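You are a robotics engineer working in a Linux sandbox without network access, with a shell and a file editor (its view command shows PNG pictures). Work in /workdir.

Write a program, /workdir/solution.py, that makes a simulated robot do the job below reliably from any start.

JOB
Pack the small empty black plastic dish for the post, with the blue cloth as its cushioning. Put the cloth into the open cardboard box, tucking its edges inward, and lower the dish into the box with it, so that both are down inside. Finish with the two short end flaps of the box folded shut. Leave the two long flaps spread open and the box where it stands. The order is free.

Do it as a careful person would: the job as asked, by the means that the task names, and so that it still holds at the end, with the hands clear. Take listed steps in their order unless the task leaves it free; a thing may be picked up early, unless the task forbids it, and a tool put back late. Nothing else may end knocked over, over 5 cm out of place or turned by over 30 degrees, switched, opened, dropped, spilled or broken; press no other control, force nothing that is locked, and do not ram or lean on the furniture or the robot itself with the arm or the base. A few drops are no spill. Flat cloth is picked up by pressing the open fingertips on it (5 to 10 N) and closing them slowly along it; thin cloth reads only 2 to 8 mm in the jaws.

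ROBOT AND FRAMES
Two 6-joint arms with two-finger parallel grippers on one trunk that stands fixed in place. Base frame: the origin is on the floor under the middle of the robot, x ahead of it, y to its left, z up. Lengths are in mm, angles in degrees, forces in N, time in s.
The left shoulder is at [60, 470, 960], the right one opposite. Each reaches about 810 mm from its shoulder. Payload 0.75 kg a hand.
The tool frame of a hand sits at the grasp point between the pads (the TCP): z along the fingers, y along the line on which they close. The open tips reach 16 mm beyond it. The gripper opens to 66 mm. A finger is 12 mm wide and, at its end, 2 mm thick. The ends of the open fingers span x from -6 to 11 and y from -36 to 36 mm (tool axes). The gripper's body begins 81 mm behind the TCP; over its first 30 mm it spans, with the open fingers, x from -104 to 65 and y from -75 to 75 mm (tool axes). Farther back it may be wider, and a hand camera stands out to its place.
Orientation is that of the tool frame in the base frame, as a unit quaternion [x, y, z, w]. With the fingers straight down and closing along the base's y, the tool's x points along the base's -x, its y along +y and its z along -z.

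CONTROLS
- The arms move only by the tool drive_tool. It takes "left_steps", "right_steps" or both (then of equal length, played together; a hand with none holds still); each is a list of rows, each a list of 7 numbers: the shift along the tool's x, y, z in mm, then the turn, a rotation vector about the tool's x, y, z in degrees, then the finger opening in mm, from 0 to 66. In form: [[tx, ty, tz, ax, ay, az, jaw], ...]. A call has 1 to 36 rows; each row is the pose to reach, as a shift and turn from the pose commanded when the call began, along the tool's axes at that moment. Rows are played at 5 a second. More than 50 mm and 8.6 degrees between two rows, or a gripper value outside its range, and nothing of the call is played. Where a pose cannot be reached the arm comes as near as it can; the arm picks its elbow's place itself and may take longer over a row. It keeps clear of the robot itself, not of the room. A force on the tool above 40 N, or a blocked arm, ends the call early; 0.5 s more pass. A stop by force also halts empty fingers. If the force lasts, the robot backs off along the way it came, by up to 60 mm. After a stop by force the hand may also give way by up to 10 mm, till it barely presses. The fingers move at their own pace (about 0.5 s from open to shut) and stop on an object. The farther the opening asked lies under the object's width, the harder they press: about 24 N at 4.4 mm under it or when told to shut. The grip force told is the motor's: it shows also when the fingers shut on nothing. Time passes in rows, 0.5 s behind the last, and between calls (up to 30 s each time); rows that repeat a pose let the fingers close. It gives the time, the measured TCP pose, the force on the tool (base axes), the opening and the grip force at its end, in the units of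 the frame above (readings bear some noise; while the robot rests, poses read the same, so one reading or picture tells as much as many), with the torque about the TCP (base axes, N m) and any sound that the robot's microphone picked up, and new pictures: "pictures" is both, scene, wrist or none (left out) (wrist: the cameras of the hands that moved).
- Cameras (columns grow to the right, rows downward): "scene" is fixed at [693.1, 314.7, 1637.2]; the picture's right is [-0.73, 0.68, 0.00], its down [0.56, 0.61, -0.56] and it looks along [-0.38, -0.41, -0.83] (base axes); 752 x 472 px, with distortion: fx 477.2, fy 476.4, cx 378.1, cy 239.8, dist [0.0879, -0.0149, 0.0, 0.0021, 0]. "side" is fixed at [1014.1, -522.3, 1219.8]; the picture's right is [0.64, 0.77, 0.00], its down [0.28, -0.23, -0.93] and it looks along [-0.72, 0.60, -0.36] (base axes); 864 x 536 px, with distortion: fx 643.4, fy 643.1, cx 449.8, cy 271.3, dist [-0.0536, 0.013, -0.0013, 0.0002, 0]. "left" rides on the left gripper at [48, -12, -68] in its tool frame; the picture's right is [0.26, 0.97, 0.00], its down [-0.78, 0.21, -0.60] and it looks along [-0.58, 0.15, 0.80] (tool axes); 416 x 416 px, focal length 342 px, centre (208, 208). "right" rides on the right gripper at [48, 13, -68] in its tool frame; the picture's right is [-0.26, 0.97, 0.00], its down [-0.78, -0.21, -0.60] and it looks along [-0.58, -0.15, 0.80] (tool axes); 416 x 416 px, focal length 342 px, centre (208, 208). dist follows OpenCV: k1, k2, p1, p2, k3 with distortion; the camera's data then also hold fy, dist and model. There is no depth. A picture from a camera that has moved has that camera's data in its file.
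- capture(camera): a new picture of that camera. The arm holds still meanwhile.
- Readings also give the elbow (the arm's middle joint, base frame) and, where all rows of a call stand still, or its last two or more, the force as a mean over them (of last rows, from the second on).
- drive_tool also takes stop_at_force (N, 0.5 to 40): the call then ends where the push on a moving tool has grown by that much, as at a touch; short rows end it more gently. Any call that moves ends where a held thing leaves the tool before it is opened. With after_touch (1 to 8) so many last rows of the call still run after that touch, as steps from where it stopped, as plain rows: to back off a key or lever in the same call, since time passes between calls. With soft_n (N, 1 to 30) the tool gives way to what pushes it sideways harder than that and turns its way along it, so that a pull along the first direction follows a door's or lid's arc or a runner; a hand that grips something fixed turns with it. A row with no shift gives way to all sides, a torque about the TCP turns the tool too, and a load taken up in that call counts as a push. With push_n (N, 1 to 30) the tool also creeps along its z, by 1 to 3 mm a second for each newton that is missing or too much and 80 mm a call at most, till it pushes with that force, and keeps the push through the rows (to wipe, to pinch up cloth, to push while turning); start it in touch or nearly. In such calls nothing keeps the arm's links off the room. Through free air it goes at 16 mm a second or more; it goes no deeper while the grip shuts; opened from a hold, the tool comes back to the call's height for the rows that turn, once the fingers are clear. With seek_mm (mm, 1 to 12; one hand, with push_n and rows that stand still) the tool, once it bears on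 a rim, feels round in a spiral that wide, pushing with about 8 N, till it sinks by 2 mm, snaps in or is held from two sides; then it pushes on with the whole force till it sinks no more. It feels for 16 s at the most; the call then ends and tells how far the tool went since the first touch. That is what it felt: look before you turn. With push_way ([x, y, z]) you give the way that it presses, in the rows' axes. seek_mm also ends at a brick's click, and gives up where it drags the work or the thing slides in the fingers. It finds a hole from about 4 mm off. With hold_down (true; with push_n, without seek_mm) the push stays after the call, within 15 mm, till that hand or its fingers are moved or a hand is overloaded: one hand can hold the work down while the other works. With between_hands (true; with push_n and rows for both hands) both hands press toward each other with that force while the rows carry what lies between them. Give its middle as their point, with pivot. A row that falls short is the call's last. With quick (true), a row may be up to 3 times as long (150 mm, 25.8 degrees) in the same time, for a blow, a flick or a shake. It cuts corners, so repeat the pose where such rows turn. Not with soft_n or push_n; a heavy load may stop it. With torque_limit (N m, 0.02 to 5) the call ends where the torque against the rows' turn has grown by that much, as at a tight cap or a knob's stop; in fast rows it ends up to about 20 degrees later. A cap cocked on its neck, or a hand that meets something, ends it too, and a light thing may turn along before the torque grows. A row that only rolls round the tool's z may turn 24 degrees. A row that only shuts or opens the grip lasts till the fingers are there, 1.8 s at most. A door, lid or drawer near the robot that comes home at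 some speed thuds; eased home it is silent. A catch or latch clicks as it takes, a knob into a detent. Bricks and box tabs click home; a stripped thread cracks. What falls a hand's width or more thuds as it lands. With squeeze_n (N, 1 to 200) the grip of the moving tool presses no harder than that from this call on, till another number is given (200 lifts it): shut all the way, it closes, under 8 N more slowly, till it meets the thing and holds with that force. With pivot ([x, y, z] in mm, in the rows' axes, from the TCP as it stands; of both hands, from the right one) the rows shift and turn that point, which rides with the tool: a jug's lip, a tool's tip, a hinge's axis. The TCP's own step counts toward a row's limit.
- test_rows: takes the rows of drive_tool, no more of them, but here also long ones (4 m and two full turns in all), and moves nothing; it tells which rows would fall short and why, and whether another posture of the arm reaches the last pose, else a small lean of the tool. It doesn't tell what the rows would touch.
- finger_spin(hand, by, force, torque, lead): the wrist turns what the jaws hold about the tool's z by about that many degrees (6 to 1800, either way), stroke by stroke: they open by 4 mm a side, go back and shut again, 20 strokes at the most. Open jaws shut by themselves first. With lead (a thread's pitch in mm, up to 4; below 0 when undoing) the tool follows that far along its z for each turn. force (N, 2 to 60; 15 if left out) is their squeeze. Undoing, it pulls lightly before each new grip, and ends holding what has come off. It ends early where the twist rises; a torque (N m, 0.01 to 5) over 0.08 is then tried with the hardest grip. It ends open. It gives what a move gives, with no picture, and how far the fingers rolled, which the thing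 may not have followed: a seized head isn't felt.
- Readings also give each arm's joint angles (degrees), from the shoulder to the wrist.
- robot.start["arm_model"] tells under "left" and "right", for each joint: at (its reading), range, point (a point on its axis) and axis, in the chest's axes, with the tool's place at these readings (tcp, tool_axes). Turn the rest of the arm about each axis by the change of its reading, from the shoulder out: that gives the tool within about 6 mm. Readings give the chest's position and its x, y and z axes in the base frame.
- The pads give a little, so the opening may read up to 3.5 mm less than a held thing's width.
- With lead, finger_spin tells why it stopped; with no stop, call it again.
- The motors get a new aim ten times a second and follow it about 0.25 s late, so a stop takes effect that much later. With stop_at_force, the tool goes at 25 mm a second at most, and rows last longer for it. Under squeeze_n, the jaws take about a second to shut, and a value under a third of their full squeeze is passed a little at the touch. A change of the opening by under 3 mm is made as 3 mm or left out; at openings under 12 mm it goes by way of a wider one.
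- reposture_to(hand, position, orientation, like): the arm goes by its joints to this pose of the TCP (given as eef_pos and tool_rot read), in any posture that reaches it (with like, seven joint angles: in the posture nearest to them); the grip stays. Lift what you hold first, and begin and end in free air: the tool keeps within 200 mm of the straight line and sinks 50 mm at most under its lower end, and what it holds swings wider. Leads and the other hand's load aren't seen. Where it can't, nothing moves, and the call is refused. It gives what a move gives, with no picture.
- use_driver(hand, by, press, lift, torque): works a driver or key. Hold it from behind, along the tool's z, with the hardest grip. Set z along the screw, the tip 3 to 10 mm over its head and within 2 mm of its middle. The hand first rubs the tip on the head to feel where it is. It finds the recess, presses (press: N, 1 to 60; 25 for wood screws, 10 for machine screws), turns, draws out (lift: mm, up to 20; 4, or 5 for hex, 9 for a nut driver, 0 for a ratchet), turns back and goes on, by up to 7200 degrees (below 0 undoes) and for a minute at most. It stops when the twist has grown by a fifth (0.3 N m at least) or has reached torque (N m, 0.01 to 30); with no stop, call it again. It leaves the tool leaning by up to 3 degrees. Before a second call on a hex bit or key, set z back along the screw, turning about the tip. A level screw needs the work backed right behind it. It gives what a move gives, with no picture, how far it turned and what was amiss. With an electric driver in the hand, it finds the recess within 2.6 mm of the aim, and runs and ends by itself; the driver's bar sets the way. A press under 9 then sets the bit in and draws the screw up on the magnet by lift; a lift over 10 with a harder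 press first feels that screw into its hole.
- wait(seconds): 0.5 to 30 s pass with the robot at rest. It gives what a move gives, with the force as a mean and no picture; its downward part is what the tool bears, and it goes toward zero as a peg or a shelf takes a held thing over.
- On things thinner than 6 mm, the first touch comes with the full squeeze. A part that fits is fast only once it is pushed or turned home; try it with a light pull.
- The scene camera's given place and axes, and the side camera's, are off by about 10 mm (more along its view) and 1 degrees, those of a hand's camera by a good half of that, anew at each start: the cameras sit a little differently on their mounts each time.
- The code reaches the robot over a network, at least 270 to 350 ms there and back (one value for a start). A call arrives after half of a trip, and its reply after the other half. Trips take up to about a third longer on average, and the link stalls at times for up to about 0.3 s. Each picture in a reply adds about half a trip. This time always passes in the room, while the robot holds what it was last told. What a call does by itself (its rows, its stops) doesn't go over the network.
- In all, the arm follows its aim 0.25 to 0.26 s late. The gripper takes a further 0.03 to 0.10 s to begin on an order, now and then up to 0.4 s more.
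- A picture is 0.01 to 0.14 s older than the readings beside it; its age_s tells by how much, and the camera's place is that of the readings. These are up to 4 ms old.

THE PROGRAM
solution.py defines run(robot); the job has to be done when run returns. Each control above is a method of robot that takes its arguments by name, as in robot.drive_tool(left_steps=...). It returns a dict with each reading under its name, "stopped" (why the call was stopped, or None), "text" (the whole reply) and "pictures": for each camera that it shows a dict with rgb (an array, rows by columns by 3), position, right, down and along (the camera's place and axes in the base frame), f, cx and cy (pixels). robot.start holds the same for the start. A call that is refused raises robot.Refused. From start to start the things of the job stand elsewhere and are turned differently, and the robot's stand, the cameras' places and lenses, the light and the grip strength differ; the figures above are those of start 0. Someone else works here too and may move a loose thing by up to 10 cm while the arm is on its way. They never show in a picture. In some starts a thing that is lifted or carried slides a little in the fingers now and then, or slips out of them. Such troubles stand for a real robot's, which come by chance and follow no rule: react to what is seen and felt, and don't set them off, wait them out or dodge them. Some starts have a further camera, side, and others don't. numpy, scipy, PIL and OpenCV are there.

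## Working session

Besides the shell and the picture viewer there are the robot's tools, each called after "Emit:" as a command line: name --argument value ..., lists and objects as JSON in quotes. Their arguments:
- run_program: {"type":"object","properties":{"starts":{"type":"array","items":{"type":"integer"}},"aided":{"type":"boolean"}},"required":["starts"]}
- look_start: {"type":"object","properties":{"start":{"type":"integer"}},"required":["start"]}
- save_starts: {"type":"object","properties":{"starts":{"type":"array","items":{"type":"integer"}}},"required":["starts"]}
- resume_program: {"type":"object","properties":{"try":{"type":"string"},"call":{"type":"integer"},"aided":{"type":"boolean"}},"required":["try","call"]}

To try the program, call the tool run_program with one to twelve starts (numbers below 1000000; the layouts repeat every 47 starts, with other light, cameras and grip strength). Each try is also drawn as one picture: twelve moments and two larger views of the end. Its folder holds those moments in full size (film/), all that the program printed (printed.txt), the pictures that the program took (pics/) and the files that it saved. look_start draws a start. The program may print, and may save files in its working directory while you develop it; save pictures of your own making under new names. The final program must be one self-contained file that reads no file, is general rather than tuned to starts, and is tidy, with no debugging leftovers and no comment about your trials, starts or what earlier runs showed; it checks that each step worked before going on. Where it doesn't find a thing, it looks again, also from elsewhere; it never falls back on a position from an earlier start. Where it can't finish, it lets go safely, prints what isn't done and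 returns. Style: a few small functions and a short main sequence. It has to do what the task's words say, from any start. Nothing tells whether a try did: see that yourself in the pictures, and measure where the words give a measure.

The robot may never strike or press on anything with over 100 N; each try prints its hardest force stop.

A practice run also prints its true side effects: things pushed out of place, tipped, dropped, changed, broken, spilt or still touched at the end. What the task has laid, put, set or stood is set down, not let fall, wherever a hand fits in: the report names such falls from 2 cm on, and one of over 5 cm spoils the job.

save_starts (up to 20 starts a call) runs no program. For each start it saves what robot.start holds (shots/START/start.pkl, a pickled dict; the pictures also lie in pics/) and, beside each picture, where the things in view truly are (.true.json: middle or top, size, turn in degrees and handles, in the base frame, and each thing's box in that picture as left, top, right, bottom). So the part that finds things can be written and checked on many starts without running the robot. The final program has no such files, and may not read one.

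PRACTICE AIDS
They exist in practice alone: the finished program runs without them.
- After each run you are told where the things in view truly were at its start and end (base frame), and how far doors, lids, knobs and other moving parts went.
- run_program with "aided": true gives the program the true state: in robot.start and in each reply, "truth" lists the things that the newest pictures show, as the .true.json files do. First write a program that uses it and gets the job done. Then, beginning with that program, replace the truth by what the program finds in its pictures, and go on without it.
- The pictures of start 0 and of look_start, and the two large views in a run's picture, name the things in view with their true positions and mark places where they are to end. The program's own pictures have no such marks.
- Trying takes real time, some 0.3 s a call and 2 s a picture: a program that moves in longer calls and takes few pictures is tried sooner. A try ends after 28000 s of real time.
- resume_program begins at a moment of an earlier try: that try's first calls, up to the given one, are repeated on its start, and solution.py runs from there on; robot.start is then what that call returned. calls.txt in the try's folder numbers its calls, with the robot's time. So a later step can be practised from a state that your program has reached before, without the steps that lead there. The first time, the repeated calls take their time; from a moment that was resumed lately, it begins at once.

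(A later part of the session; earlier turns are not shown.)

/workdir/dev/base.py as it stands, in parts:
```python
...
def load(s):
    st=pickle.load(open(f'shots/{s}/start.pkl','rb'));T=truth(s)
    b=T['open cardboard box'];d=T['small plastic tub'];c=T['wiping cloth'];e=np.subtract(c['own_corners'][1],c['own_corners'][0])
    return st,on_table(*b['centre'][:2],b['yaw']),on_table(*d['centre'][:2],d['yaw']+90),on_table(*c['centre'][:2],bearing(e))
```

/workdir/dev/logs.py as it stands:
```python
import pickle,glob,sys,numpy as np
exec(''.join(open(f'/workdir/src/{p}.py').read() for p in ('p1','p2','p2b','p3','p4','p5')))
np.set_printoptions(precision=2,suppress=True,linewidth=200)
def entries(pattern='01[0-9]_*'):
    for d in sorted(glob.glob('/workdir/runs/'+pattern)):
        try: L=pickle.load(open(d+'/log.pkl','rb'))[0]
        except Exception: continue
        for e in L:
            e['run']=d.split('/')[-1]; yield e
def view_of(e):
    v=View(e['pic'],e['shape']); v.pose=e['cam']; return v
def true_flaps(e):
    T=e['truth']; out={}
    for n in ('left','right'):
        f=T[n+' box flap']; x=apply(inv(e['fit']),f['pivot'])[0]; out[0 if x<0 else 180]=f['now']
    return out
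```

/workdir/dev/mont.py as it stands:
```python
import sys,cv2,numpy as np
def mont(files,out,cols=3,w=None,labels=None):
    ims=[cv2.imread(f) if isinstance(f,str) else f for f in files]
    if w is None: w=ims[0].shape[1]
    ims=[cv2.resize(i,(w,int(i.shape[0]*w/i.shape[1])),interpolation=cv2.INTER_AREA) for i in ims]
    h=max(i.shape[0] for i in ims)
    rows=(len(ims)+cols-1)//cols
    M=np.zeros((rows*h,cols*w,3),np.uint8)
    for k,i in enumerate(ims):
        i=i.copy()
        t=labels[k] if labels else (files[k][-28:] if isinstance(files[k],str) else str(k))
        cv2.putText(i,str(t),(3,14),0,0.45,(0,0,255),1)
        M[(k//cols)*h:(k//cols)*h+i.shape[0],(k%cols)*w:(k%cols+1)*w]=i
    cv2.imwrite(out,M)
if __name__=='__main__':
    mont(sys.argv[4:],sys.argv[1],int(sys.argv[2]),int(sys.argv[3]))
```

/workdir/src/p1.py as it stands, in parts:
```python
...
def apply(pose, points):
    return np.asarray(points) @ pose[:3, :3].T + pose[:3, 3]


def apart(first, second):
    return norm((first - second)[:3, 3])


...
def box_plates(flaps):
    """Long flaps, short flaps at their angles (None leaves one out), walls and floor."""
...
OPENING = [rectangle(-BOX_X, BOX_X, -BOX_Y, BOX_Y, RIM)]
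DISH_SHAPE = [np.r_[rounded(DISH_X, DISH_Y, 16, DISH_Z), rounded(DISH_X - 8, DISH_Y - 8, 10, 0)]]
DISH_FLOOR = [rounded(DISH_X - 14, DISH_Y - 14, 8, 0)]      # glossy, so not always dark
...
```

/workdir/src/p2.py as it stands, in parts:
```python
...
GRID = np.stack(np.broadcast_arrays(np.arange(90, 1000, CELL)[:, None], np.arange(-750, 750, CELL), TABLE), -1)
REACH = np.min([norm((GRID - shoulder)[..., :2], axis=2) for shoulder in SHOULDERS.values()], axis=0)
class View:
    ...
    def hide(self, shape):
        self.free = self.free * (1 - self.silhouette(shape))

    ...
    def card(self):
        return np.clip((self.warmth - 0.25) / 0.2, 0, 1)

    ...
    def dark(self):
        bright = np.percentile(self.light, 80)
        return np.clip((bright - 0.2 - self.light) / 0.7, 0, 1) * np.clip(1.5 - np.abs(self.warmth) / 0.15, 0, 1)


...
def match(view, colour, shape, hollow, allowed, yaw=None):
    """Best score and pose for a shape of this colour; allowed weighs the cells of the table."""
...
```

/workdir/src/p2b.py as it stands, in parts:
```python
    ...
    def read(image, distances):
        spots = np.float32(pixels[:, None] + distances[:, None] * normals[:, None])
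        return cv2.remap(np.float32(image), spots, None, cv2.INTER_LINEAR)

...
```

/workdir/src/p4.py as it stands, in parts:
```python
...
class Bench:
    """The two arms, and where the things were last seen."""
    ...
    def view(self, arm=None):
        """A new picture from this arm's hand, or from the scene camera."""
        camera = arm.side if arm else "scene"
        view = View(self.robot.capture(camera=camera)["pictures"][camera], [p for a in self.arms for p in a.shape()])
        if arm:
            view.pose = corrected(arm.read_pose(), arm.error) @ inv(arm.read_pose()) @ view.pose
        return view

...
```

```bash
cd /workdir; cat dev/build.sh dev/key.py dev/v1.py dev/v8.py dev/debug.py; ls runs/023_start129 runs/023_start129/pics; grep -v '^\s*$' runs/023_start129/printed.txt | cut -c1-220
```

```text
#!/bin/bash
# usage: build.sh [extra files...]
cd /workdir && cat src/p1.py src/p2.py src/p2b.py src/p3.py src/p4.py src/p5.py "$@" > solution.py && python3 -m py_compile solution.py && wc -l solution.py

KEY = {(271.6, 102.0, 1058.6): 0, (370.7, 194.4, 1033.2): 1, (322.4, 147.7, 1033.3): 2, (283.8, 61.4, 1092.9): 3, (343.1, 89.5, 1032.6): 4, (336.3, 111.1, 1032.8): 5, (284.0, 61.9, 1090.5): 6, (260.8, 126.0, 1073.4): 7, (262.3, 124.4, 1099.7): 8, (269.8, 108.0, 1073.8): 9, (315.2, 161.5, 1097.4): 10, (336.6, 109.8, 1031.7): 11, (315.9, 275.1, 1160.6): 12, (331.8, 125.1, 1032.9): 13, (352.3, 226.0, 1033.3): 14, (279.4, 78.2, 1059.8): 15, (315.0, 162.2, 1032.8): 16, (327.3, 135.5, 1032.5): 17, (346.9, 72.3, 1031.2): 18, (336.4, 111.1, 1032.0): 19, (279.7, 80.1, 1078.4): 20, (352.5, 36.2, 1031.3): 21, (263.0, 122.8, 1093.1): 22, (345.3, 80.4, 1031.8): 23, (410.1, 301.8, 1063.2): 24, (324.5, 142.5, 1033.2): 25, (288.3, 36.4, 1078.3): 26, (335.8, 113.1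, 1031.7): 27, (290.4, -0.9, 1030.7): 28, (329.6, 130.9, 1059.5): 29, (273.1, 97.5, 1061.3): 30, (338.7, 104.6, 1031.4): 31, (290.4, 3.5, 1030.5): 32, (313.6, 165.7, 1085.2): 33, (283.5, 63.1, 1083.2): 34, (340.2, 99.4, 1032.0): 35, (337.1, 109.3, 1032.7): 36, (334.3, 115.9, 1031.6): 37, (283.3, 213.0, 1119.8): 38, (349.8, 57.4, 1031.7): 39, (349.1, 61.0, 1032.4): 40, (330.6, 385.9, 1125.8): 41, (266.5, 114.9, 1083.9): 42, (274.7, 92.8, 1061.2): 43, (352.5, 34.0, 1031.4): 44, (280.6, 436.2, 1065.0): 45, (371.1, 193.0, 1032.6): 46, (338.5, 105.8, 1032.4): 47, (328.2, 134.7, 1033.0): 48, (321.2, 149.6, 1033.7): 49, (327.1, 136.9, 1033.2): 50, (349.8, 59.2, 1031.9): 51, (347.5, 68.3, 1032.0): 52, (337.1, 110.2, 1032.8): 53, (332.7, 120.3, 1032.6): 54, (279.7, 77.8, 1068.7): 55, (282.1, 69.0, 1090.8): 56, (327.7, 133.6, 1032.3): 57, (336.2, 110.8, 1031.8): 58, (348.2, 232.2, 1057.7): 59}

_SNAP = ("release",)
def _variant(n):
    print("start", n)

_SNAP = ("reach_in",)
_skip = {"armed": False, "done": False}
_ff = fold_flap
def fold_flap(bench, end):
    _skip["armed"] = end == 180 and not _skip["done"]
    try: return _ff(bench, end)
    finally:
        if _skip["armed"]: _skip["done"] = True
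        _skip["armed"] = False
_pl8 = plan
def plan(ways, n):
    arm, poses = _pl8(ways, n)
    if _skip["armed"]: poses["pressed"] = shift(z=36) @ poses["pressed"]
    return arm, poses
_pr8 = Arm.press
def _press8(s, *a):
    if not _skip["armed"]: _pr8(s, *a)
Arm.press = _press8


# ---- development hooks ----
import time as _time, pickle as _pickle, sys as _sys, traceback as _tb
np.set_printoptions(precision=1, suppress=True, linewidth=200)
_T, _t0, _n, _LOG, _J = {}, _time.time(), [0], [], []
_SNAP = globals().get("_SNAP", ())
def _take(rep):
    for t in rep.get("truth") or []: _T[t["name"]] = t
def _tell():
    if "open cardboard box" not in _T: return
    b, d, c = _T["open cardboard box"], _T.get("small plastic tub"), _T.get("wiping cloth")
    B = inv(on_table(*b["centre"][:2], b["yaw"]))
    print("      TRUE box", b["centre"], b["yaw"], b["tilt"], "flaps", [_T[n + " box flap"]["now"] for n in ("left", "right", "front", "rear")],
          d and ("dish", d["centre"], str(apply(B, d["centre"])), (d["yaw"] - b["yaw"]) % 180 - 90, d["tilt"], d["foot_top_z"]),
          c and ("cloth", str(apply(B, c["centre"])), c["top_z"], str(apply(B, c["own_corners"]).round().astype(int).tolist())))
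class _Spy:
    def __init__(s, robot): s.r, s.start, s.Refused = robot, robot.start, robot.Refused; _take(robot.start)
    def __getattr__(s, name):
        def call(**kw):
            rep = getattr(s.r, name)(**kw); _take(rep); _n[0] += 1
            if rep.get("stopped") or "push_n" in kw: print("   TEXT", [l for l in rep["text"].split("\n") if not l.startswith(("left_", "right_", "chest", "t:", "truth"))])
            return rep
        return call
def _where():
    f = _sys._getframe(2); names = []
    while f:
        if f.f_code.co_name not in ("follow", "run", "_run", "<module>", "make_way") and f.f_globals is globals() and not f.f_code.co_name.startswith("_"): names.append(f.f_code.co_name)
        f = f.f_back
    return names
_drive = Arm.drive
def _drive2(s, rows, **kw):
    aim, cmd = s.pose_at(s.aim), s.command
    ok = _drive(s, rows, **kw); w = _where(); r = s.read_pose()
    _J.append((s.side, w, s.joints(cmd), s.joints(r), s.joints(aim), s.lead.copy()))
    print(f"#{_n[0]} {s.side[0]} {'<'.join(w[:2])} t={s.readings['t']:.0f}/{_time.time()-_t0:.0f} at={aim[:3,3].round()} err={r[:3,3]-aim[:3,3]} F={np.round(s.reading('force'))} jaw={s.reading('opening')}/{s.reading('grasp_force')}", "" if ok else "STOP " + str(s.readings["stopped"]))
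    if set(w[:2]) & set(_SNAP):
        s.robot.capture(camera="side" if "side" in s.robot.start["pictures"] else "scene"); _tell()
    return ok
Arm.drive = _drive2
_view = Bench.view
def _view2(s, arm=None):
    v = _view(s, arm); v.tag = f"{_n[0]:03d}_{arm.side if arm else 'scene'}"; return v
Bench.view = _view2
_vinit = View.__init__
def _vinit2(s, pic, shape): _vinit(s, pic, shape); s.pic, s.shape0 = pic, shape
View.__init__ = _vinit2
_match = match
def match(view, colour, shape, *a):
    sc, p = _match(view, colour, shape, *a); print(f"   match {view.tag} {len(shape)}x{len(shape[0])} score={sc:.2f} at={p[:2,3]} yaw={bearing(p[:,0]):.0f}"); return sc, p
_fit = fit_edges
def fit_edges(view, edges, plates, pose, hand, error, doubt):
    _LOG.append(dict(tag=view.tag, pic=view.pic, shape=view.shape0, hand=hand, error=error, pose=pose, box=len(plates) > 0, truth=dict(_T)))
    p, e, sh = _fit(view, edges, plates, pose, hand, error, doubt)
    _LOG[-1].update(fit=p, cam=view.pose)
    print(f"   fit {view.tag} at={p[:2,3]} yaw={bearing(p[:,0]):.1f} error={e} share={sh:.2f}", ); _tell()
    im = cv2.resize(view.pic["rgb"][..., ::-1], None, fx=1.5, fy=1.5)
    for u in edge_points(view, edges, plates, p, view.pose)[1]: cv2.circle(im, tuple(np.int32((u + .5) * 1.5)), 1, (0, 0, 255), -1)
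    cv2.imwrite(f"fit_{view.tag}.png", im)
    return p, e, sh
_plan = plan
def plan(ways, n):
    r = _plan(ways, n); print("   plan %s" % r[0].side, {k: "%s %d" % (p[:3, 3].round(), np.degrees(np.arccos(-p[2, 2]))) for k, p in r[1].items() if k in ("pinch", "laid", "seated", "astride", "turned", "middle", "nudged")}); return r
_fa = flap_angle
def flap_angle(view, box, end, expected):
    a = _fa(view, box, end, expected); print("   flap", end, "expected", expected, "reads", a); return a
_so = found_in_box
def found_in_box(*a):
    r = _so(*a); print("   in box", a[3], r); return r
_oh = overhang
def overhang(*a):
    r = _oh(*a); print("   overhang", None if r is None else (inv(a[1]) @ r)[:2, 3]); return r
_run = run
def run(robot):
    if "_variant" in globals(): _variant(KEY.get(tuple(robot.start["left_eef_pos"])))
    try: _run(_Spy(robot))
    except Exception: _tb.print_exc(file=_sys.stdout)
    finally: _pickle.dump((_LOG, _J), open("log.pkl", "wb")); print("\n" * 2500)
runs/023_start129:
calls.txt
film
film.png
fit_004_right.png
fit_007_right.png
fit_022_right.png
fit_024_right.png
fit_027_right.png
fit_032_right.png
fit_035_right.png
fit_040_right.png
fit_043_right.png
fit_048_right.png
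fit_051_right.png
log.pkl
pics
printed.txt
solution.py

runs/023_start129/pics:
000_left.json
000_left.png
000_right.json
000_right.png
000_scene.json
000_scene.png
000_side.json
000_side.png
001_scene.json
001_scene.png
005_right.json
005_right.png
006_scene.json
006_scene.png
008_right.json
008_right.png
011_right.json
011_right.png
030_right.json
030_right.png
032_right.json
032_right.png
033_scene.json
033_scene.png
035_right.json
035_right.png
042_right.json
042_right.png
043_scene.json
043_scene.png
045_right.json
045_right.png
053_right.json
053_right.png
054_scene.json
054_scene.png
056_right.json
056_right.png
063_right.json
063_right.png
064_scene.json
064_scene.png
066_right.json
066_right.png
   match 001_scene 9x4 score=0.80 at=[452.9  -9. ] yaw=46
#2 l cross<travel t=5/8 at=[ 280.  410. 1090.] err=[ 1.9  0.1 -2.7] F=[ 9. -4.  5.] jaw=65.9/0.1 
#3 r cross<travel t=7/11 at=[ 367.  -74. 1069.] err=[ 0.1  0.8 -0.6] F=[-14. -20. -12.] jaw=65.9/0.0 
   match 004_right 9x4 score=0.82 at=[438.  -25.5] yaw=46
   fit 004_right at=[431.8 -20.8] yaw=45.3 error=[2.1 1.  1.9] share=0.97
      TRUE box [429.0, -21.0, 804.0] 47.0 0 flaps [-30.0, -30.0, -80.0, -80.0] ('dish', [544.0, 118.0, 780.0], '[180.1  10.7  19. ]', -76.0, 0, [761.0, 799.0]) ('cloth', '[ -19.1 -262.5    3. ]', 766.0, '[[110, -122, 3],
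   overhang None
   in box 0.1 None
#6 r cross<travel t=11/17 at=[ 352.  -81. 1071.] err=[ 0.8 -0.3 -2.5] F=[15. 20.  8.] jaw=65.9/0.1 
   match 007_right 9x4 score=0.84 at=[432.3 -22.7] yaw=46
   fit 007_right at=[431.  -21.2] yaw=45.3 error=[2.3 1.  2.3] share=0.95
      TRUE box [429.0, -21.0, 804.0] 47.0 0 flaps [-30.0, -30.0, -80.0, -80.0] ('dish', [544.0, 118.0, 780.0], '[180.1  10.7  19. ]', -76.0, 0, [761.0, 799.0]) ('cloth', '[ -19.1 -262.5    3. ]', 766.0, '[[110, -122, 3],
#8 r cross<travel t=15/22 at=[ 457. -245. 1100.] err=[0.  0.5 5.4] F=[-5. -3. -1.] jaw=65.9/0.0 
   plan right {'pinch': '[ 534. -303.  780.] 0', 'laid': '[378. -74. 833.] 13'}
#10 r cross<travel t=19/27 at=[ 534. -303.  848.] err=[-6.7 -3.2 -3.3] F=[3. 1. 4.] jaw=65.9/0.1 
#11 r move<lay_cloth t=21/29 at=[ 534. -303.  786.] err=[ 1.2  0.  -0.9] F=[3. 2. 5.] jaw=65.9/0.1 
   TEXT ["right joints allow a turn about the tool's z of: [200.0, -150.0]"]
#12 r press<lay_cloth t=28/86 at=[ 534. -303.  786.] err=[ 3.6  1.  -6.8] F=[-4. -1. 12.] jaw=4.8/19.6 
#13 r grip<lay_cloth t=29/100 at=[ 538. -302.  779.] err=[ 0.   0.  -0.1] F=[-5. -1. 13.] jaw=4.8/19.5 
#14 r move<lay_cloth t=30/117 at=[ 534. -303.  858.] err=[ 1.2  1.  -5.4] F=[-2. -2. -8.] jaw=4.8/19.0 
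#15 r cross<travel t=37/168 at=[ 431.  -21. 1152.] err=[ 0.9  2.9 -4. ] F=[-2. -2.  1.] jaw=4.2/31.7 
#16 r move<lay_cloth t=41/215 at=[ 431.  -21. 1072.] err=[-2.4 -1.  -3.3] F=[16. 20.  6.] jaw=4.2/31.9 
#17 r move<lay_cloth t=44/235 at=[ 486.   34. 1036.] err=[-2.5 -2.6 -6.5] F=[-15. -16.  -4.] jaw=4.2/31.5 
#18 r move<lay_cloth t=49/300 at=[378. -74. 831.] err=[-4.2 -5.3 -2.3] F=[ 0. -0.  5.] jaw=4.2/31.7 
#19 r grip<release t=51/315 at=[378. -74. 831.] err=[-4.7 -5.4 -4. ] F=[-2. -4.  4.] jaw=44.3/0.1 
#20 r move<release t=53/327 at=[385. -69. 930.] err=[-0.9 -1.9 -3.9] F=[ 0.  1. -6.] jaw=44.3/0.1 
#21 r cross<travel t=55/330 at=[ 351.  -81. 1070.] err=[-1.5  1.4 -1.9] F=[ 3.  3. -7.] jaw=65.9/0.0 
   match 022_right 9x4 score=0.84 at=[431.7 -23. ] yaw=46
   fit 022_right at=[430.2 -21.3] yaw=45.3 error=[2.1 1.1 2.5] share=0.95
      TRUE box [428.0, -22.0, 804.0] 47.0 0 flaps [-30.1, -30.1, -80.0, -80.0] ('dish', [544.0, 118.0, 780.0], '[181.5  10.6  19. ]', -76.0, 0, [761.0, 799.0]) ('cloth', '[-13.3   4.   28. ]', 838.0, '[[38, 48, 10], [-73
   overhang None
   in box 0.1 (np.float64(-16.467788003808316), np.float64(3.0098381466201207))
#23 r cross<travel t=59/336 at=[ 351.  -82. 1071.] err=[-2.1 -2.  -2.5] F=[14. 20.  9.] jaw=65.9/0.1 
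   match 024_right 9x4 score=0.85 at=[428.5 -22.8] yaw=46
   fit 024_right at=[430.3 -21.4] yaw=45.3 error=[2.4 1.1 2.5] share=0.94
      TRUE box [428.0, -22.0, 804.0] 47.0 0 flaps [-30.1, -30.1, -80.0, -80.0] ('dish', [544.0, 118.0, 780.0], '[181.5  10.6  19. ]', -76.0, 0, [761.0, 799.0]) ('cloth', '[-13.3   4.   28. ]', 838.0, '[[38, 48, 10], [-73
   in box 0.15 None
   match 025_scene 1x40 score=0.56 at=[ 153.  -525.3] yaw=90
   plan right {'pinch': '[ 153. -583.  794.] 10', 'seated': '[394. -58. 827.] 0'}
#26 r cross<travel t=65/347 at=[ 351.  -82. 1070.] err=[-0.7 -2.   0.2] F=[ 3.  4. -2.] jaw=65.9/0.2 
   match 027_right 9x4 score=0.85 at=[429.2 -21.3] yaw=46
   fit 027_right at=[430.2 -21.3] yaw=45.3 error=[2.3 1.  2.5] share=0.95
      TRUE box [428.0, -22.0, 804.0] 47.0 0 flaps [-30.1, -30.1, -80.0, -80.0] ('dish', [544.0, 118.0, 780.0], '[181.5  10.6  19. ]', -76.0, 0, [761.0, 799.0]) ('cloth', '[-13.3   4.   28. ]', 838.0, '[[38, 48, 10], [-73
#28 r cross<travel t=71/355 at=[ 105. -476.  960.] err=[26.2 41.6 10.5] F=[6. 4. 3.] jaw=65.9/0.0 
#29 r cross<travel t=72/357 at=[ 105. -476.  960.] err=[25.5 40.6 10. ] F=[1. 5. 4.] jaw=65.9/0.2 
Trouble: the right hand did not arrive
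#30 r cross<travel t=74/360 at=[ 280. -410. 1088.] err=[2.4 0.6 4. ] F=[-8. -0. -9.] jaw=65.9/0.0 
#31 r cross<travel t=78/364 at=[ 351.  -82. 1070.] err=[-1.6  0.6 -5.6] F=[-12. -18. -11.] jaw=65.9/0.0 
   match 032_right 9x4 score=0.85 at=[429.1 -22.9] yaw=46
   fit 032_right at=[430.2 -20.9] yaw=45.3 error=[2.5 1.1 2.5] share=0.94
      TRUE box [428.0, -22.0, 804.0] 47.0 0 flaps [-30.1, -30.1, -80.0, -80.0] ('dish', [544.0, 118.0, 780.0], '[181.5  10.6  19. ]', -76.0, 0, [761.0, 799.0]) ('cloth', '[-13.3   4.   28. ]', 838.0, '[[38, 48, 10], [-73
   in box 0.15 None
   match 033_scene 1x40 score=0.56 at=[ 153.1 -527.9] yaw=-95
   plan right {'pinch': '[ 148. -585.  794.] 10', 'seated': '[394. -57. 827.] 0'}
#34 r cross<travel t=85/378 at=[ 351.  -81. 1070.] err=[0.2 0.6 0.9] F=[-13. -19. -11.] jaw=65.9/0.0 
   match 035_right 9x4 score=0.84 at=[429.5 -20.8] yaw=46
   fit 035_right at=[430.  -20.9] yaw=45.2 error=[1.9 1.1 2.5] share=0.94
      TRUE box [428.0, -22.0, 804.0] 47.0 0 flaps [-30.1, -30.1, -80.0, -80.0] ('dish', [544.0, 118.0, 780.0], '[181.5  10.6  19. ]', -76.0, 0, [761.0, 799.0]) ('cloth', '[-13.3   4.   28. ]', 838.0, '[[38, 48, 10], [-73
#36 r cross<travel t=90/386 at=[ 106. -477.  961.] err=[24.9 35.8 11. ] F=[5. 4. 3.] jaw=65.9/0.1 
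#37 r cross<travel t=91/387 at=[ 106. -477.  961.] err=[23.6 35.2 10.2] F=[8. 2. 4.] jaw=65.9/0.0 
Trouble: the right hand did not arrive
#38 r cross<travel t=94/390 at=[ 280. -410. 1088.] err=[-1.  -0.2  2.4] F=[-8. -0. -9.] jaw=65.9/0.0 
#39 r cross<travel t=97/394 at=[ 350.  -81. 1071.] err=[-0.8 -1.5 -0.4] F=[-12. -18. -12.] jaw=65.9/0.0 
   match 040_right 9x4 score=0.85 at=[428.8 -22.8] yaw=46
   fit 040_right at=[430.1 -20.8] yaw=45.3 error=[2.5 1.1 2.5] share=0.94
      TRUE box [428.0, -22.0, 804.0] 47.0 0 flaps [-30.1, -30.1, -80.0, -80.0] ('dish', [544.0, 118.0, 780.0], '[181.5  10.6  19. ]', -76.0, 0, [761.0, 799.0]) ('cloth', '[-13.3   4.   28. ]', 838.0, '[[38, 48, 10], [-73
   in box 0.15 None
   match 041_scene 1x40 score=0.56 at=[ 153.1 -527.9] yaw=-95
   plan right {'pinch': '[ 148. -585.  794.] 10', 'seated': '[394. -57. 827.] 0'}
#42 r cross<travel t=104/406 at=[ 350.  -81. 1070.] err=[-0.2 -0.1 -3.1] F=[-13. -19. -11.] jaw=65.9/0.0 
   match 043_right 9x4 score=0.85 at=[429.8 -21.2] yaw=46
   fit 043_right at=[429.8 -20.7] yaw=45.3 error=[2.4 1.1 2.5] share=0.95
      TRUE box [428.0, -22.0, 804.0] 47.0 0 flaps [-30.1, -30.1, -80.0, -80.0] ('dish', [544.0, 118.0, 780.0], '[181.5  10.6  19. ]', -76.0, 0, [761.0, 799.0]) ('cloth', '[-13.3   4.   28. ]', 838.0, '[[38, 48, 10], [-73
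#44 r cross<travel t=109/413 at=[ 106. -477.  960.] err=[26.  40.1 10. ] F=[6. 6. 4.] jaw=65.9/0.1 
#45 r cross<travel t=110/415 at=[ 106. -477.  960.] err=[24.5 38.9  9.7] F=[6. 5. 2.] jaw=65.9/0.1 
Trouble: the right hand did not arrive
#46 r cross<travel t=113/418 at=[ 280. -410. 1088.] err=[-0.   2.3  6.5] F=[-8. -0. -8.] jaw=65.9/0.2 
#47 r cross<travel t=116/421 at=[ 350.  -81. 1070.] err=[-1.9 -2.8 -5.5] F=[-12. -17. -11.] jaw=65.9/0.2 
   match 048_right 9x4 score=0.86 at=[429.  -20.9] yaw=46
   fit 048_right at=[429.7 -20.6] yaw=45.3 error=[2.1 1.1 2.5] share=0.95
      TRUE box [428.0, -22.0, 804.0] 47.0 0 flaps [-30.1, -30.1, -80.0, -80.0] ('dish', [544.0, 118.0, 780.0], '[181.5  10.6  19. ]', -76.0, 0, [761.0, 799.0]) ('cloth', '[-13.3   4.   28. ]', 838.0, '[[38, 48, 10], [-73
   in box 0.15 None
   match 049_scene 1x40 score=0.56 at=[ 153.1 -527.9] yaw=-95
   plan right {'pinch': '[ 148. -585.  794.] 10', 'seated': '[394. -57. 827.] 0'}
#50 r cross<travel t=123/435 at=[ 350.  -81. 1071.] err=[ 0.3  1.4 -0.3] F=[-12. -19. -11.] jaw=65.9/0.1 
   match 051_right 9x4 score=0.84 at=[429.  -20.6] yaw=46
   fit 051_right at=[430.1 -20.9] yaw=45.2 error=[2.2 1.1 2.5] share=0.96
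      TRUE box [428.0, -22.0, 804.0] 47.0 0 flaps [-30.1, -30.1, -80.0, -80.0] ('dish', [544.0, 118.0, 780.0], '[181.5  10.6  19. ]', -76.0, 0, [761.0, 799.0]) ('cloth', '[-13.3   4.   28. ]', 838.0, '[[38, 48, 10], [-73
#52 r cross<travel t=128/443 at=[ 106. -477.  960.] err=[21.6 39.5 12.2] F=[6. 6. 5.] jaw=65.9/0.0 
#53 r cross<travel t=130/444 at=[ 106. -477.  960.] err=[20.5 39.  12. ] F=[6. 6. 4.] jaw=65.9/0.0 
Trouble: the right hand did not arrive
#54 r cross<travel t=132/447 at=[ 280. -410. 1088.] err=[ 0.3 -0.9  4.2] F=[-7. -0. -7.] jaw=65.9/0.2 
Not done: lowering the dish into the box, folding the short flaps shut
```

View /workdir/runs/023_start129/pics/033_scene.png

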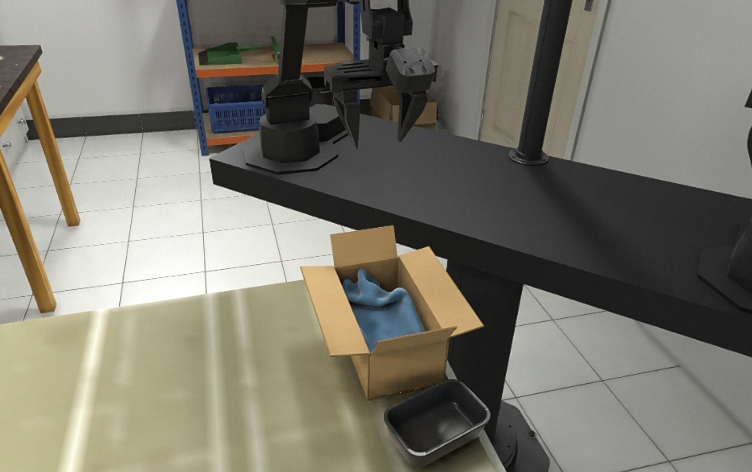

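```bash
cd /workdir; ls shots | wc -l; ls shots | tr '\n' ' '; cat dev/base.py; sed -n 1,60p dev/t26.py
```

```text
60
0 1 10 11 12 13 14 15 16 17 18 19 2 20 21 22 23 24 25 26 27 28 29 3 30 31 32 33 34 35 36 37 38 39 4 40 41 42 43 44 45 46 47 48 49 5 50 51 52 53 54 55 56 57 58 59 6 7 8 9 import sys,pickle,time,json;sys.path.insert(0,'dev')
from mont import mont
from vis0 import truth
exec(''.join(open(f'src/{p}.py').read() for p in ('p1','p2','p2b','p3','p4','p5')))
np.set_printoptions(precision=1, suppress=True, linewidth=200)
def load(s):
    st=pickle.load(open(f'shots/{s}/start.pkl','rb'));T=truth(s)
    b=T['open cardboard box'];d=T['small plastic tub'];c=T['wiping cloth'];e=np.subtract(c['own_corners'][1],c['own_corners'][0])
    return st,on_table(*b['centre'][:2],b['yaw']),on_table(*d['centre'][:2],d['yaw']+90),on_table(*c['centre'][:2],bearing(e))
from logs import *
import itertools
E=[]
for run,es in itertools.groupby(entries('0[12][0-9]_*'),lambda e:e['run']):
    if run[:3]<'014': continue
    for e in es:
        if not(e.get('box') and 'fit' in e): continue
        T=e['truth']; b=T['open cardboard box']; d=T['small plastic tub']
        if norm(np.subtract(d['centre'],b['centre'])[:2])>80 or max(true_flaps(e).values())>0: continue
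        B=on_table(*b['centre'][:2],b['yaw'])
        if B[:,0]@e['fit'][:,0]<0: B=B@turn(Z,180)
        t=apply(inv(B),d['centre']); v=view_of(e); E.append(np.subtract(found_in_box(v,e['fit'],v.neutral(),.15),t[:2])); break
E=np.array(E); print(len(E),E.mean(0),E.std(0),np.abs(E).max(0))
```

```bash
cd /workdir; cat > dev/t27.py <<'EOF'
exec(open('dev/base.py').read())
class R:
    def __init__(s,st): s.start=st
    def capture(s,camera): return s.start
for s in range(60):
    st,B,D,C=load(s)
    b=Bench(R(st)); v=b.view()
    sb,pb=match(v,v.card(),box_plates(b.flaps),OPENING,REACH<830)
    v.hide(apply(B,box_plates(b.flaps)))
    sc,p=match(v,v.dark(),DISH_SHAPE,DISH_FLOOR,REACH<830)
    far=norm(GRID-D[:3,3],axis=2)>120
    s2,p2=match(v,v.dark(),DISH_SHAPE,DISH_FLOOR,(REACH<830)*far)
    s3,p3=match(v,v.dark(),DISH_SHAPE,DISH_FLOOR,(REACH<830)*~far)
    print(s,'box',B[:2,3],'%.2f %3.0f'%(sb,apart(pb,B)),'dish',D[:2,3],'%.2f %3.0f'%(sc,apart(p,D)),'near %.2f'%s3,'other %.2f'%s2,p2[:2,3].round(),'cloth',C[:2,3])
EOF
python3 dev/t27.py
```

```text
0 box [343. -61.] 0.70  19 dish [513. 127.] 0.85  18 near 0.85 other 0.53 [126. 529.] cloth [ 573. -179.]
1 box [372.  -2.] 0.75  16 dish [392. 185.] 0.80  21 near 0.80 other 0.54 [150. 534.] cloth [632. -21.]
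2 box [401.  -8.] 0.82   4 dish [540. 141.] 0.86   3 near 0.86 other 0.59 [138. 558.] cloth [ 608. -144.]
3 box [419. -45.] 0.82  26 dish [569.  49.] 0.83  28 near 0.83 other 0.61 [441. 111.] cloth [ 573. -250.]
4 box [386. -85.] 0.66   7 dish [542.  96.] 0.86  10 near 0.86 other 0.59 [156. 564.] cloth [ 573. -250.]
5 box [367. -60.] 0.81  18 dish [548. 111.] 0.83  10 near 0.83 other 0.56 [168. 558.] cloth [ 573. -179.]
6 box [418. -53.] 0.81  40 dish [624.  67.] 0.82  31 near 0.82 other 0.54 [177. 513.] cloth [ 608. -214.]
7 box [389. -35.] 0.83  16 dish [499. 139.] 0.70  14 near 0.70 other 0.63 [156. 567.] cloth [ 573. -179.]
8 box [355. -30.] 0.78  16 dish [493.  91.] 0.88  11 near 0.88 other 0.62 [ 663. -651.] cloth [ 573. -179.]
9 box [394. -64.] 0.82  17 dish [623.  91.] 0.76  15 near 0.76 other 0.62 [321.  36.] cloth [ 608. -214.]
10 box [379.   3.] 0.71  18 dish [542. 115.] 0.84  11 near 0.85 other 0.58 [ 171. -540.] cloth [ 573. -179.]
11 box [375. -23.] 0.83  10 dish [500. 153.] 0.85   8 near 0.85 other 0.57 [150. 558.] cloth [ 573. -179.]
12 box [421.  74.] 0.83   9 dish [530. 338.] 0.78   4 near 0.78 other 0.59 [ 126. -558.] cloth [682. 128.]
13 box [419. -31.] 0.80  15 dish [595. 116.] 0.80  11 near 0.80 other 0.58 [ 150. -549.] cloth [ 608. -214.]
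14 box [474.  41.] 0.83   9 dish [573. 284.] 0.83   6 near 0.82 other 0.54 [360. 438.] cloth [732.  78.]
15 box [429. -88.] 0.82   1 dish [610.  83.] 0.85  10 near 0.85 other 0.63 [462.  45.] cloth [ 644. -250.]
16 box [422. -12.] 0.76  40 dish [614.  69.] 0.79  27 near 0.79 other 0.56 [150. 213.] cloth [ 573. -179.]
17 box [382. -42.] 0.73   8 dish [586. 152.] 0.83   1 near 0.83 other 0.54 [ 133. -236.] cloth [ 573. -179.]
18 box [342. -87.] 0.80  46 dish [478.  54.] 0.84  42 near 0.84 other 0.51 [192. 545.] cloth [ 573. -179.]
19 box [345. -69.] 0.77  16 dish [552. 110.] 0.85  10 near 0.85 other 0.53 [ 174. -240.] cloth [ 573. -179.]
20 box [337. -60.] 0.78  22 dish [600. 103.] 0.85  13 near 0.85 other 0.58 [126. 537.] cloth [ 573. -179.]
21 box [ 331. -136.] 0.69  17 dish [524.  35.] 0.85  19 near 0.85 other 0.54 [161. 612.] cloth [ 573. -250.]
22 box [419.  -8.] 0.86   7 dish [544. 111.] 0.78  14 near 0.78 other 0.59 [ 135. -561.] cloth [ 644. -179.]
23 box [ 351. -116.] 0.73  25 dish [519.  96.] 0.84  25 near 0.84 other 0.58 [ 147. -564.] cloth [ 573. -250.]
24 box [472.  23.] 0.84  14 dish [583. 354.] 0.84  14 near 0.83 other 0.53 [150. 543.] cloth [682. 129.]
25 box [367. -42.] 0.79   4 dish [580. 192.] 0.84   9 near 0.84 other 0.55 [154. 529.] cloth [ 608. -144.]
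26 box [ 374. -111.] 0.83  35 dish [561.  58.] 0.80  28 near 0.80 other 0.53 [420.  45.] cloth [ 608. -214.]
27 box [410. -49.] 0.68  26 dish [539.  48.] 0.84  31 near 0.84 other 0.57 [ 144. -534.] cloth [ 608. -214.]
28 box [ 331. -153.] 0.74  13 dish [508.  43.] 0.84  17 near 0.84 other 0.59 [111. 576.] cloth [ 573. -250.]
29 box [419. -13.] 0.77  47 dish [585. 140.] 0.81  25 near 0.81 other 0.64 [ 414. -615.] cloth [ 608. -144.]
30 box [395.  -6.] 0.78   9 dish [505. 160.] 0.84  11 near 0.84 other 0.60 [123. 564.] cloth [ 573. -179.]
31 box [424. -49.] 0.79  15 dish [577.  57.] 0.87  24 near 0.87 other 0.61 [ 135. -534.] cloth [ 608. -214.]
32 box [ 376. -144.] 0.83  22 dish [620. -66.] 0.82  31 near 0.82 other 0.53 [306. 126.] cloth [ 573. -320.]
33 box [356. -15.] 0.77  21 dish [564. 199.] 0.85  15 near 0.85 other 0.46 [160. 510.] cloth [ 608. -144.]
34 box [331. -64.] 0.81  20 dish [620.  76.] 0.84  17 near 0.84 other 0.58 [150. 534.] cloth [ 573. -179.]
35 box [429. -21.] 0.84  35 dish [544. 118.] 0.74  24 near 0.73 other 0.58 [ 726. -531.] cloth [ 608. -214.]
36 box [396. -52.] 0.84   7 dish [518.  95.] 0.86   7 near 0.86 other 0.57 [ 120. -546.] cloth [ 573. -179.]
37 box [451. -13.] 0.82  18 dish [581. 141.] 0.84  10 near 0.84 other 0.59 [ 156. -546.] cloth [ 644. -179.]
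38 box [423.  75.] 0.84  17 dish [577. 350.] 0.78   4 near 0.78 other 0.59 [144. 549.] cloth [682. 128.]
39 box [359. -91.] 0.78  13 dish [508.  70.] 0.85   3 near 0.85 other 0.52 [ 145. -545.] cloth [ 573. -250.]
40 box [ 340. -115.] 0.74   4 dish [523.  83.] 0.85  13 near 0.85 other 0.57 [ 159. -543.] cloth [ 573. -250.]
41 box [330. 263.] 0.71   8 dish [348. 542.] 0.85  14 near 0.85 other 0.58 [195. 681.] cloth [582. 329.]
42 box [417. -38.] 0.80  13 dish [598. 118.] 0.79   8 near 0.79 other 0.59 [141. 570.] cloth [ 608. -214.]
43 box [471. -41.] 0.84  29 dish [562. 145.] 0.86  29 near 0.86 other 0.57 [171. 564.] cloth [ 644. -179.]
44 box [342. -94.] 0.74  13 dish [587.  30.] 0.85  18 near 0.85 other 0.61 [123. 600.] cloth [ 573. -250.]
45 box [329. 175.] 0.81  16 dish [471. 444.] 0.86  22 near 0.86 other 0.58 [399.  30.] cloth [582. 229.]
46 box [375.  -5.] 0.77  16 dish [518. 129.] 0.85  12 near 0.85 other 0.46 [153. 228.] cloth [ 573. -179.]
47 box [343. -62.] 0.71  19 dish [513. 127.] 0.85  33 near 0.85 other 0.62 [ 474. -384.] cloth [ 573. -179.]
48 box [372.  -2.] 0.82  24 dish [392. 185.] 0.74  17 near 0.74 other 0.54 [ 174. -546.] cloth [632. -22.]
49 box [401.  -8.] 0.72  47 dish [540. 141.] 0.84  58 near 0.84 other 0.42 [ 129. -537.] cloth [ 608. -144.]
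50 box [419. -45.] 0.84   9 dish [569.  49.] 0.84   9 near 0.84 other 0.65 [123. 576.] cloth [ 573. -250.]
51 box [386. -85.] 0.80  31 dish [542.  96.] 0.76  20 near 0.76 other 0.48 [204. -96.] cloth [ 573. -250.]
52 box [367. -60.] 0.79   7 dish [548. 111.] 0.86   4 near 0.86 other 0.60 [147. 576.] cloth [ 573. -179.]
53 box [418. -53.] 0.81  16 dish [624.  67.] 0.77  10 near 0.77 other 0.58 [ 147. -543.] cloth [ 608. -214.]
54 box [389. -35.] 0.78  38 dish [499. 139.] 0.86  41 near 0.86 other 0.59 [120. 615.] cloth [ 573. -179.]
55 box [355. -30.] 0.82   4 dish [493.  91.] 0.88   4 near 0.88 other 0.51 [363. 162.] cloth [ 573. -179.]
56 box [394. -64.] 0.83  12 dish [623.  91.] 0.81  10 near 0.80 other 0.56 [159. 531.] cloth [ 608. -214.]
57 box [379.   3.] 0.80   9 dish [542. 115.] 0.85  14 near 0.85 other 0.60 [126. 576.] cloth [ 573. -179.]
58 box [375. -23.] 0.72   7 dish [500. 153.] 0.82   4 near 0.82 other 0.57 [375. 171.] cloth [ 573. -179.]
59 box [421.  74.] 0.83  23 dish [530. 338.] 0.81  13 near 0.81 other 0.68 [147. -78.] cloth [682. 128.]
```

```bash
cd /workdir; cat dev/logs.py; cat runs/023_start129/pics/033_scene.json | head -c 900; echo; grep -v '^\s*$' runs/023_start121/printed.txt | grep -n -B6 -A8 'STOP' | cut -c1-230; for s in 117 119 121 123 128 131 134 135 136 138 139; do echo == $s; grep -E 'flap .* reads|Trouble' runs/023_start$s/printed.txt | tr '\n' ';' | sed 's/   flap//g; s/expected/e/g; s/reads/r/g'; echo; done
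```

```text
import pickle,glob,sys,numpy as np
exec(''.join(open(f'/workdir/src/{p}.py').read() for p in ('p1','p2','p2b','p3','p4','p5')))
np.set_printoptions(precision=2,suppress=True,linewidth=200)
def entries(pattern='01[0-9]_*'):
    for d in sorted(glob.glob('/workdir/runs/'+pattern)):
        try: L=pickle.load(open(d+'/log.pkl','rb'))[0]
        except Exception: continue
        for e in L:
            e['run']=d.split('/')[-1]; yield e
def view_of(e):
    v=View(e['pic'],e['shape']); v.pose=e['cam']; return v
def true_flaps(e):
    T=e['truth']; out={}
    for n in ('left','right'):
        f=T[n+' box flap']; x=apply(inv(e['fit']),f['pivot'])[0]; out[0 if x<0 else 180]=f['now']
    return out
{"position": [1009.5, 287.3, 1377.5], "right": [-0.4822, 0.8761, 0.0], "down": [0.4875, 0.2684, -0.8308], "along": [-0.7279, -0.4006, -0.5565], "f": 581.4, "cx": 378.1, "cy": 239.8, "fy": 580.5, "dist": [0.0879, -0.0149, 0.0, 0.0021, 0], "model": "radial", "age_s": 0.082}
101-      TRUE box [407.0, -45.0, 804.0] 137.0 0 flaps [90.0, -30.1, -80.0, -80.0] ('dish', [408.0, -44.0, 818.0], '[-0.  -1.4 57. ]', -2.0, 15, [782.0, 855.0]) ('cloth', '[13.5  0.2 25. ]', 837.0, '[[-26, 24, 8], [60, -12, 35], [
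102-   flap 180 expected -30.0 reads -30
103-   plan right {'astride': '[325.  31. 879.] 0', 'turned': '[353.   3. 871.] 42'}
104-#66 r cross<travel t=179/786 at=[325.  31. 932.] err=[-1.5 -2.2 -1.3] F=[-13. -25.  -4.] jaw=65.5/0.1 
105-#67 r move<fold_flap t=181/788 at=[325.  31. 878.] err=[ 0.1 -1.   0.2] F=[0. 1. 5.] jaw=65.5/0.1 
106-   TEXT ["right joints allow a turn about the tool's z of: [150.0, -190.0]", 'stops so far: 1, the hardest at 40 N', 'stopped in row 6 (right hand): the force on the tool passed its limit at 40 N (the readings are from after t
107:#68 r move<fold_flap t=183/790 at=[338.  18. 878.] err=[-8.2  7.6 -0.9] F=[-13. -26.  -4.] jaw=32.9/0.1 STOP stopped in row 6 (right hand): the force on the tool passed its limit at 40 N (the readings are from after the stop);
108-Trouble: stopped in row 6 (right hand): the force on the tool passed its limit at 40 N (the readings are from after the stop); the commanded pose is now the measured one
109-#69 r grip<release t=184/791 at=[330.  25. 877.] err=[-0.1 -0.2  0.4] F=[-14. -26.  -5.] jaw=30.1/0.1 
110-#70 r move<release t=187/795 at=[330.  26. 977.] err=[-1.  -1.1 11.6] F=[18. 32.  9.] jaw=30.1/0.0 
111-#71 r cross<travel t=190/800 at=[ 280. -410. 1089.] err=[-1.4 -4.5  0.5] F=[10.  5.  7.] jaw=65.9/0.0 
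112-   plan right {'astride': '[455. -98. 879.] 0', 'turned': '[ 466. -109.  871.] 42'}
113-#72 r cross<travel t=193/804 at=[ 375. -156. 1071.] err=[-2.1  3.   2.2] F=[-15. -17. -13.] jaw=65.9/0.1 
114-   match 073_right 9x4 score=0.79 at=[407.9 -50.3] yaw=134
115-   fit 073_right at=[410.  -46.9] yaw=135.0 error=[-2.   5.8 -0.5] share=0.98
== 117
 0 e -30.0 r -30; 0 e 90.0 r 88; 180 e -30.0 r -30; 180 e 90.0 r 54;Trouble: a short flap is not shut; 0 e 88 r 90; 180 e 54 r 54; 180 e 90.0 r 90;
== 119
 0 e -30.0 r -30; 0 e 90.0 r 56; 180 e -30.0 r -30; 180 e 90.0 r 48;Trouble: a short flap is not shut; 0 e 56 r 56; 0 e 90.0 r 90; 180 e 48 r 48; 180 e 90.0 r 82;Trouble: a short flap is not shut; 0 e 90 r 90; 180 e 82 r 82; 180 e 90.0 r 84;
== 121
 0 e -30.0 r -30; 0 e 90.0 r 90; 180 e -30.0 r -30;Trouble: stopped in row 6 (right hand): the force on the tool passed its limit at 40 N (the readings are from after the stop); the commanded pose is now the measured one; 0 e 90 r 90; 180 e -30 r -30; 180 e 90.0 r 84;
== 123
 0 e -30.0 r -32; 0 e 90.0 r 88; 180 e -30.0 r -30; 180 e 90.0 r 44;Trouble: a short flap is not shut; 0 e 88 r 90; 180 e 44 r 44; 180 e 90.0 r 88;
== 128
 0 e -30.0 r -30; 0 e 90.0 r 86; 180 e -30.0 r -30; 180 e 90.0 r 46;Trouble: a short flap is not shut; 0 e 86 r 88; 180 e 46 r 46; 180 e 90.0 r 90;
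== 131
 0 e -30.0 r -30; 0 e 90.0 r 90; 180 e -30.0 r 12; 180 e 90.0 r 44;Trouble: a short flap is not shut; 0 e 90 r 84; 180 e 44 r 44; 180 e 90.0 r 88;
== 134
 0 e -30.0 r -30; 0 e 90.0 r 86; 180 e -30.0 r -30; 180 e 90.0 r 58;Trouble: a short flap is not shut; 0 e 86 r 88; 180 e 58 r 58; 180 e 90.0 r 92;
== 135
 0 e -30.0 r -32; 0 e 90.0 r 86; 180 e -30.0 r -32; 180 e 90.0 r 42;Trouble: a short flap is not shut; 0 e 86 r 86; 180 e 42 r 40; 180 e 90.0 r 86;
== 136
 0 e -30.0 r -30; 0 e 90.0 r 86; 180 e -30.0 r -30; 180 e 90.0 r 38;Trouble: a short flap is not shut; 0 e 86 r 88; 180 e 38 r 38; 180 e 90.0 r 58;Trouble: a short flap is not shut; 0 e 88 r 86; 180 e 58 r 58; 180 e 90.0 r 90;
== 138
 0 e -30.0 r -32; 0 e 90.0 r 90; 180 e -30.0 r -30; 180 e 90.0 r 44;Trouble: a short flap is not shut; 0 e 90 r 92; 180 e 44 r 44; 180 e 90.0 r 90;
== 139
 0 e -30.0 r -30; 0 e 90.0 r 86; 180 e -30.0 r -30; 180 e 90.0 r 44;Trouble: a short flap is not shut; 0 e 86 r 86; 180 e 44 r 44; 180 e 90.0 r 88;
```

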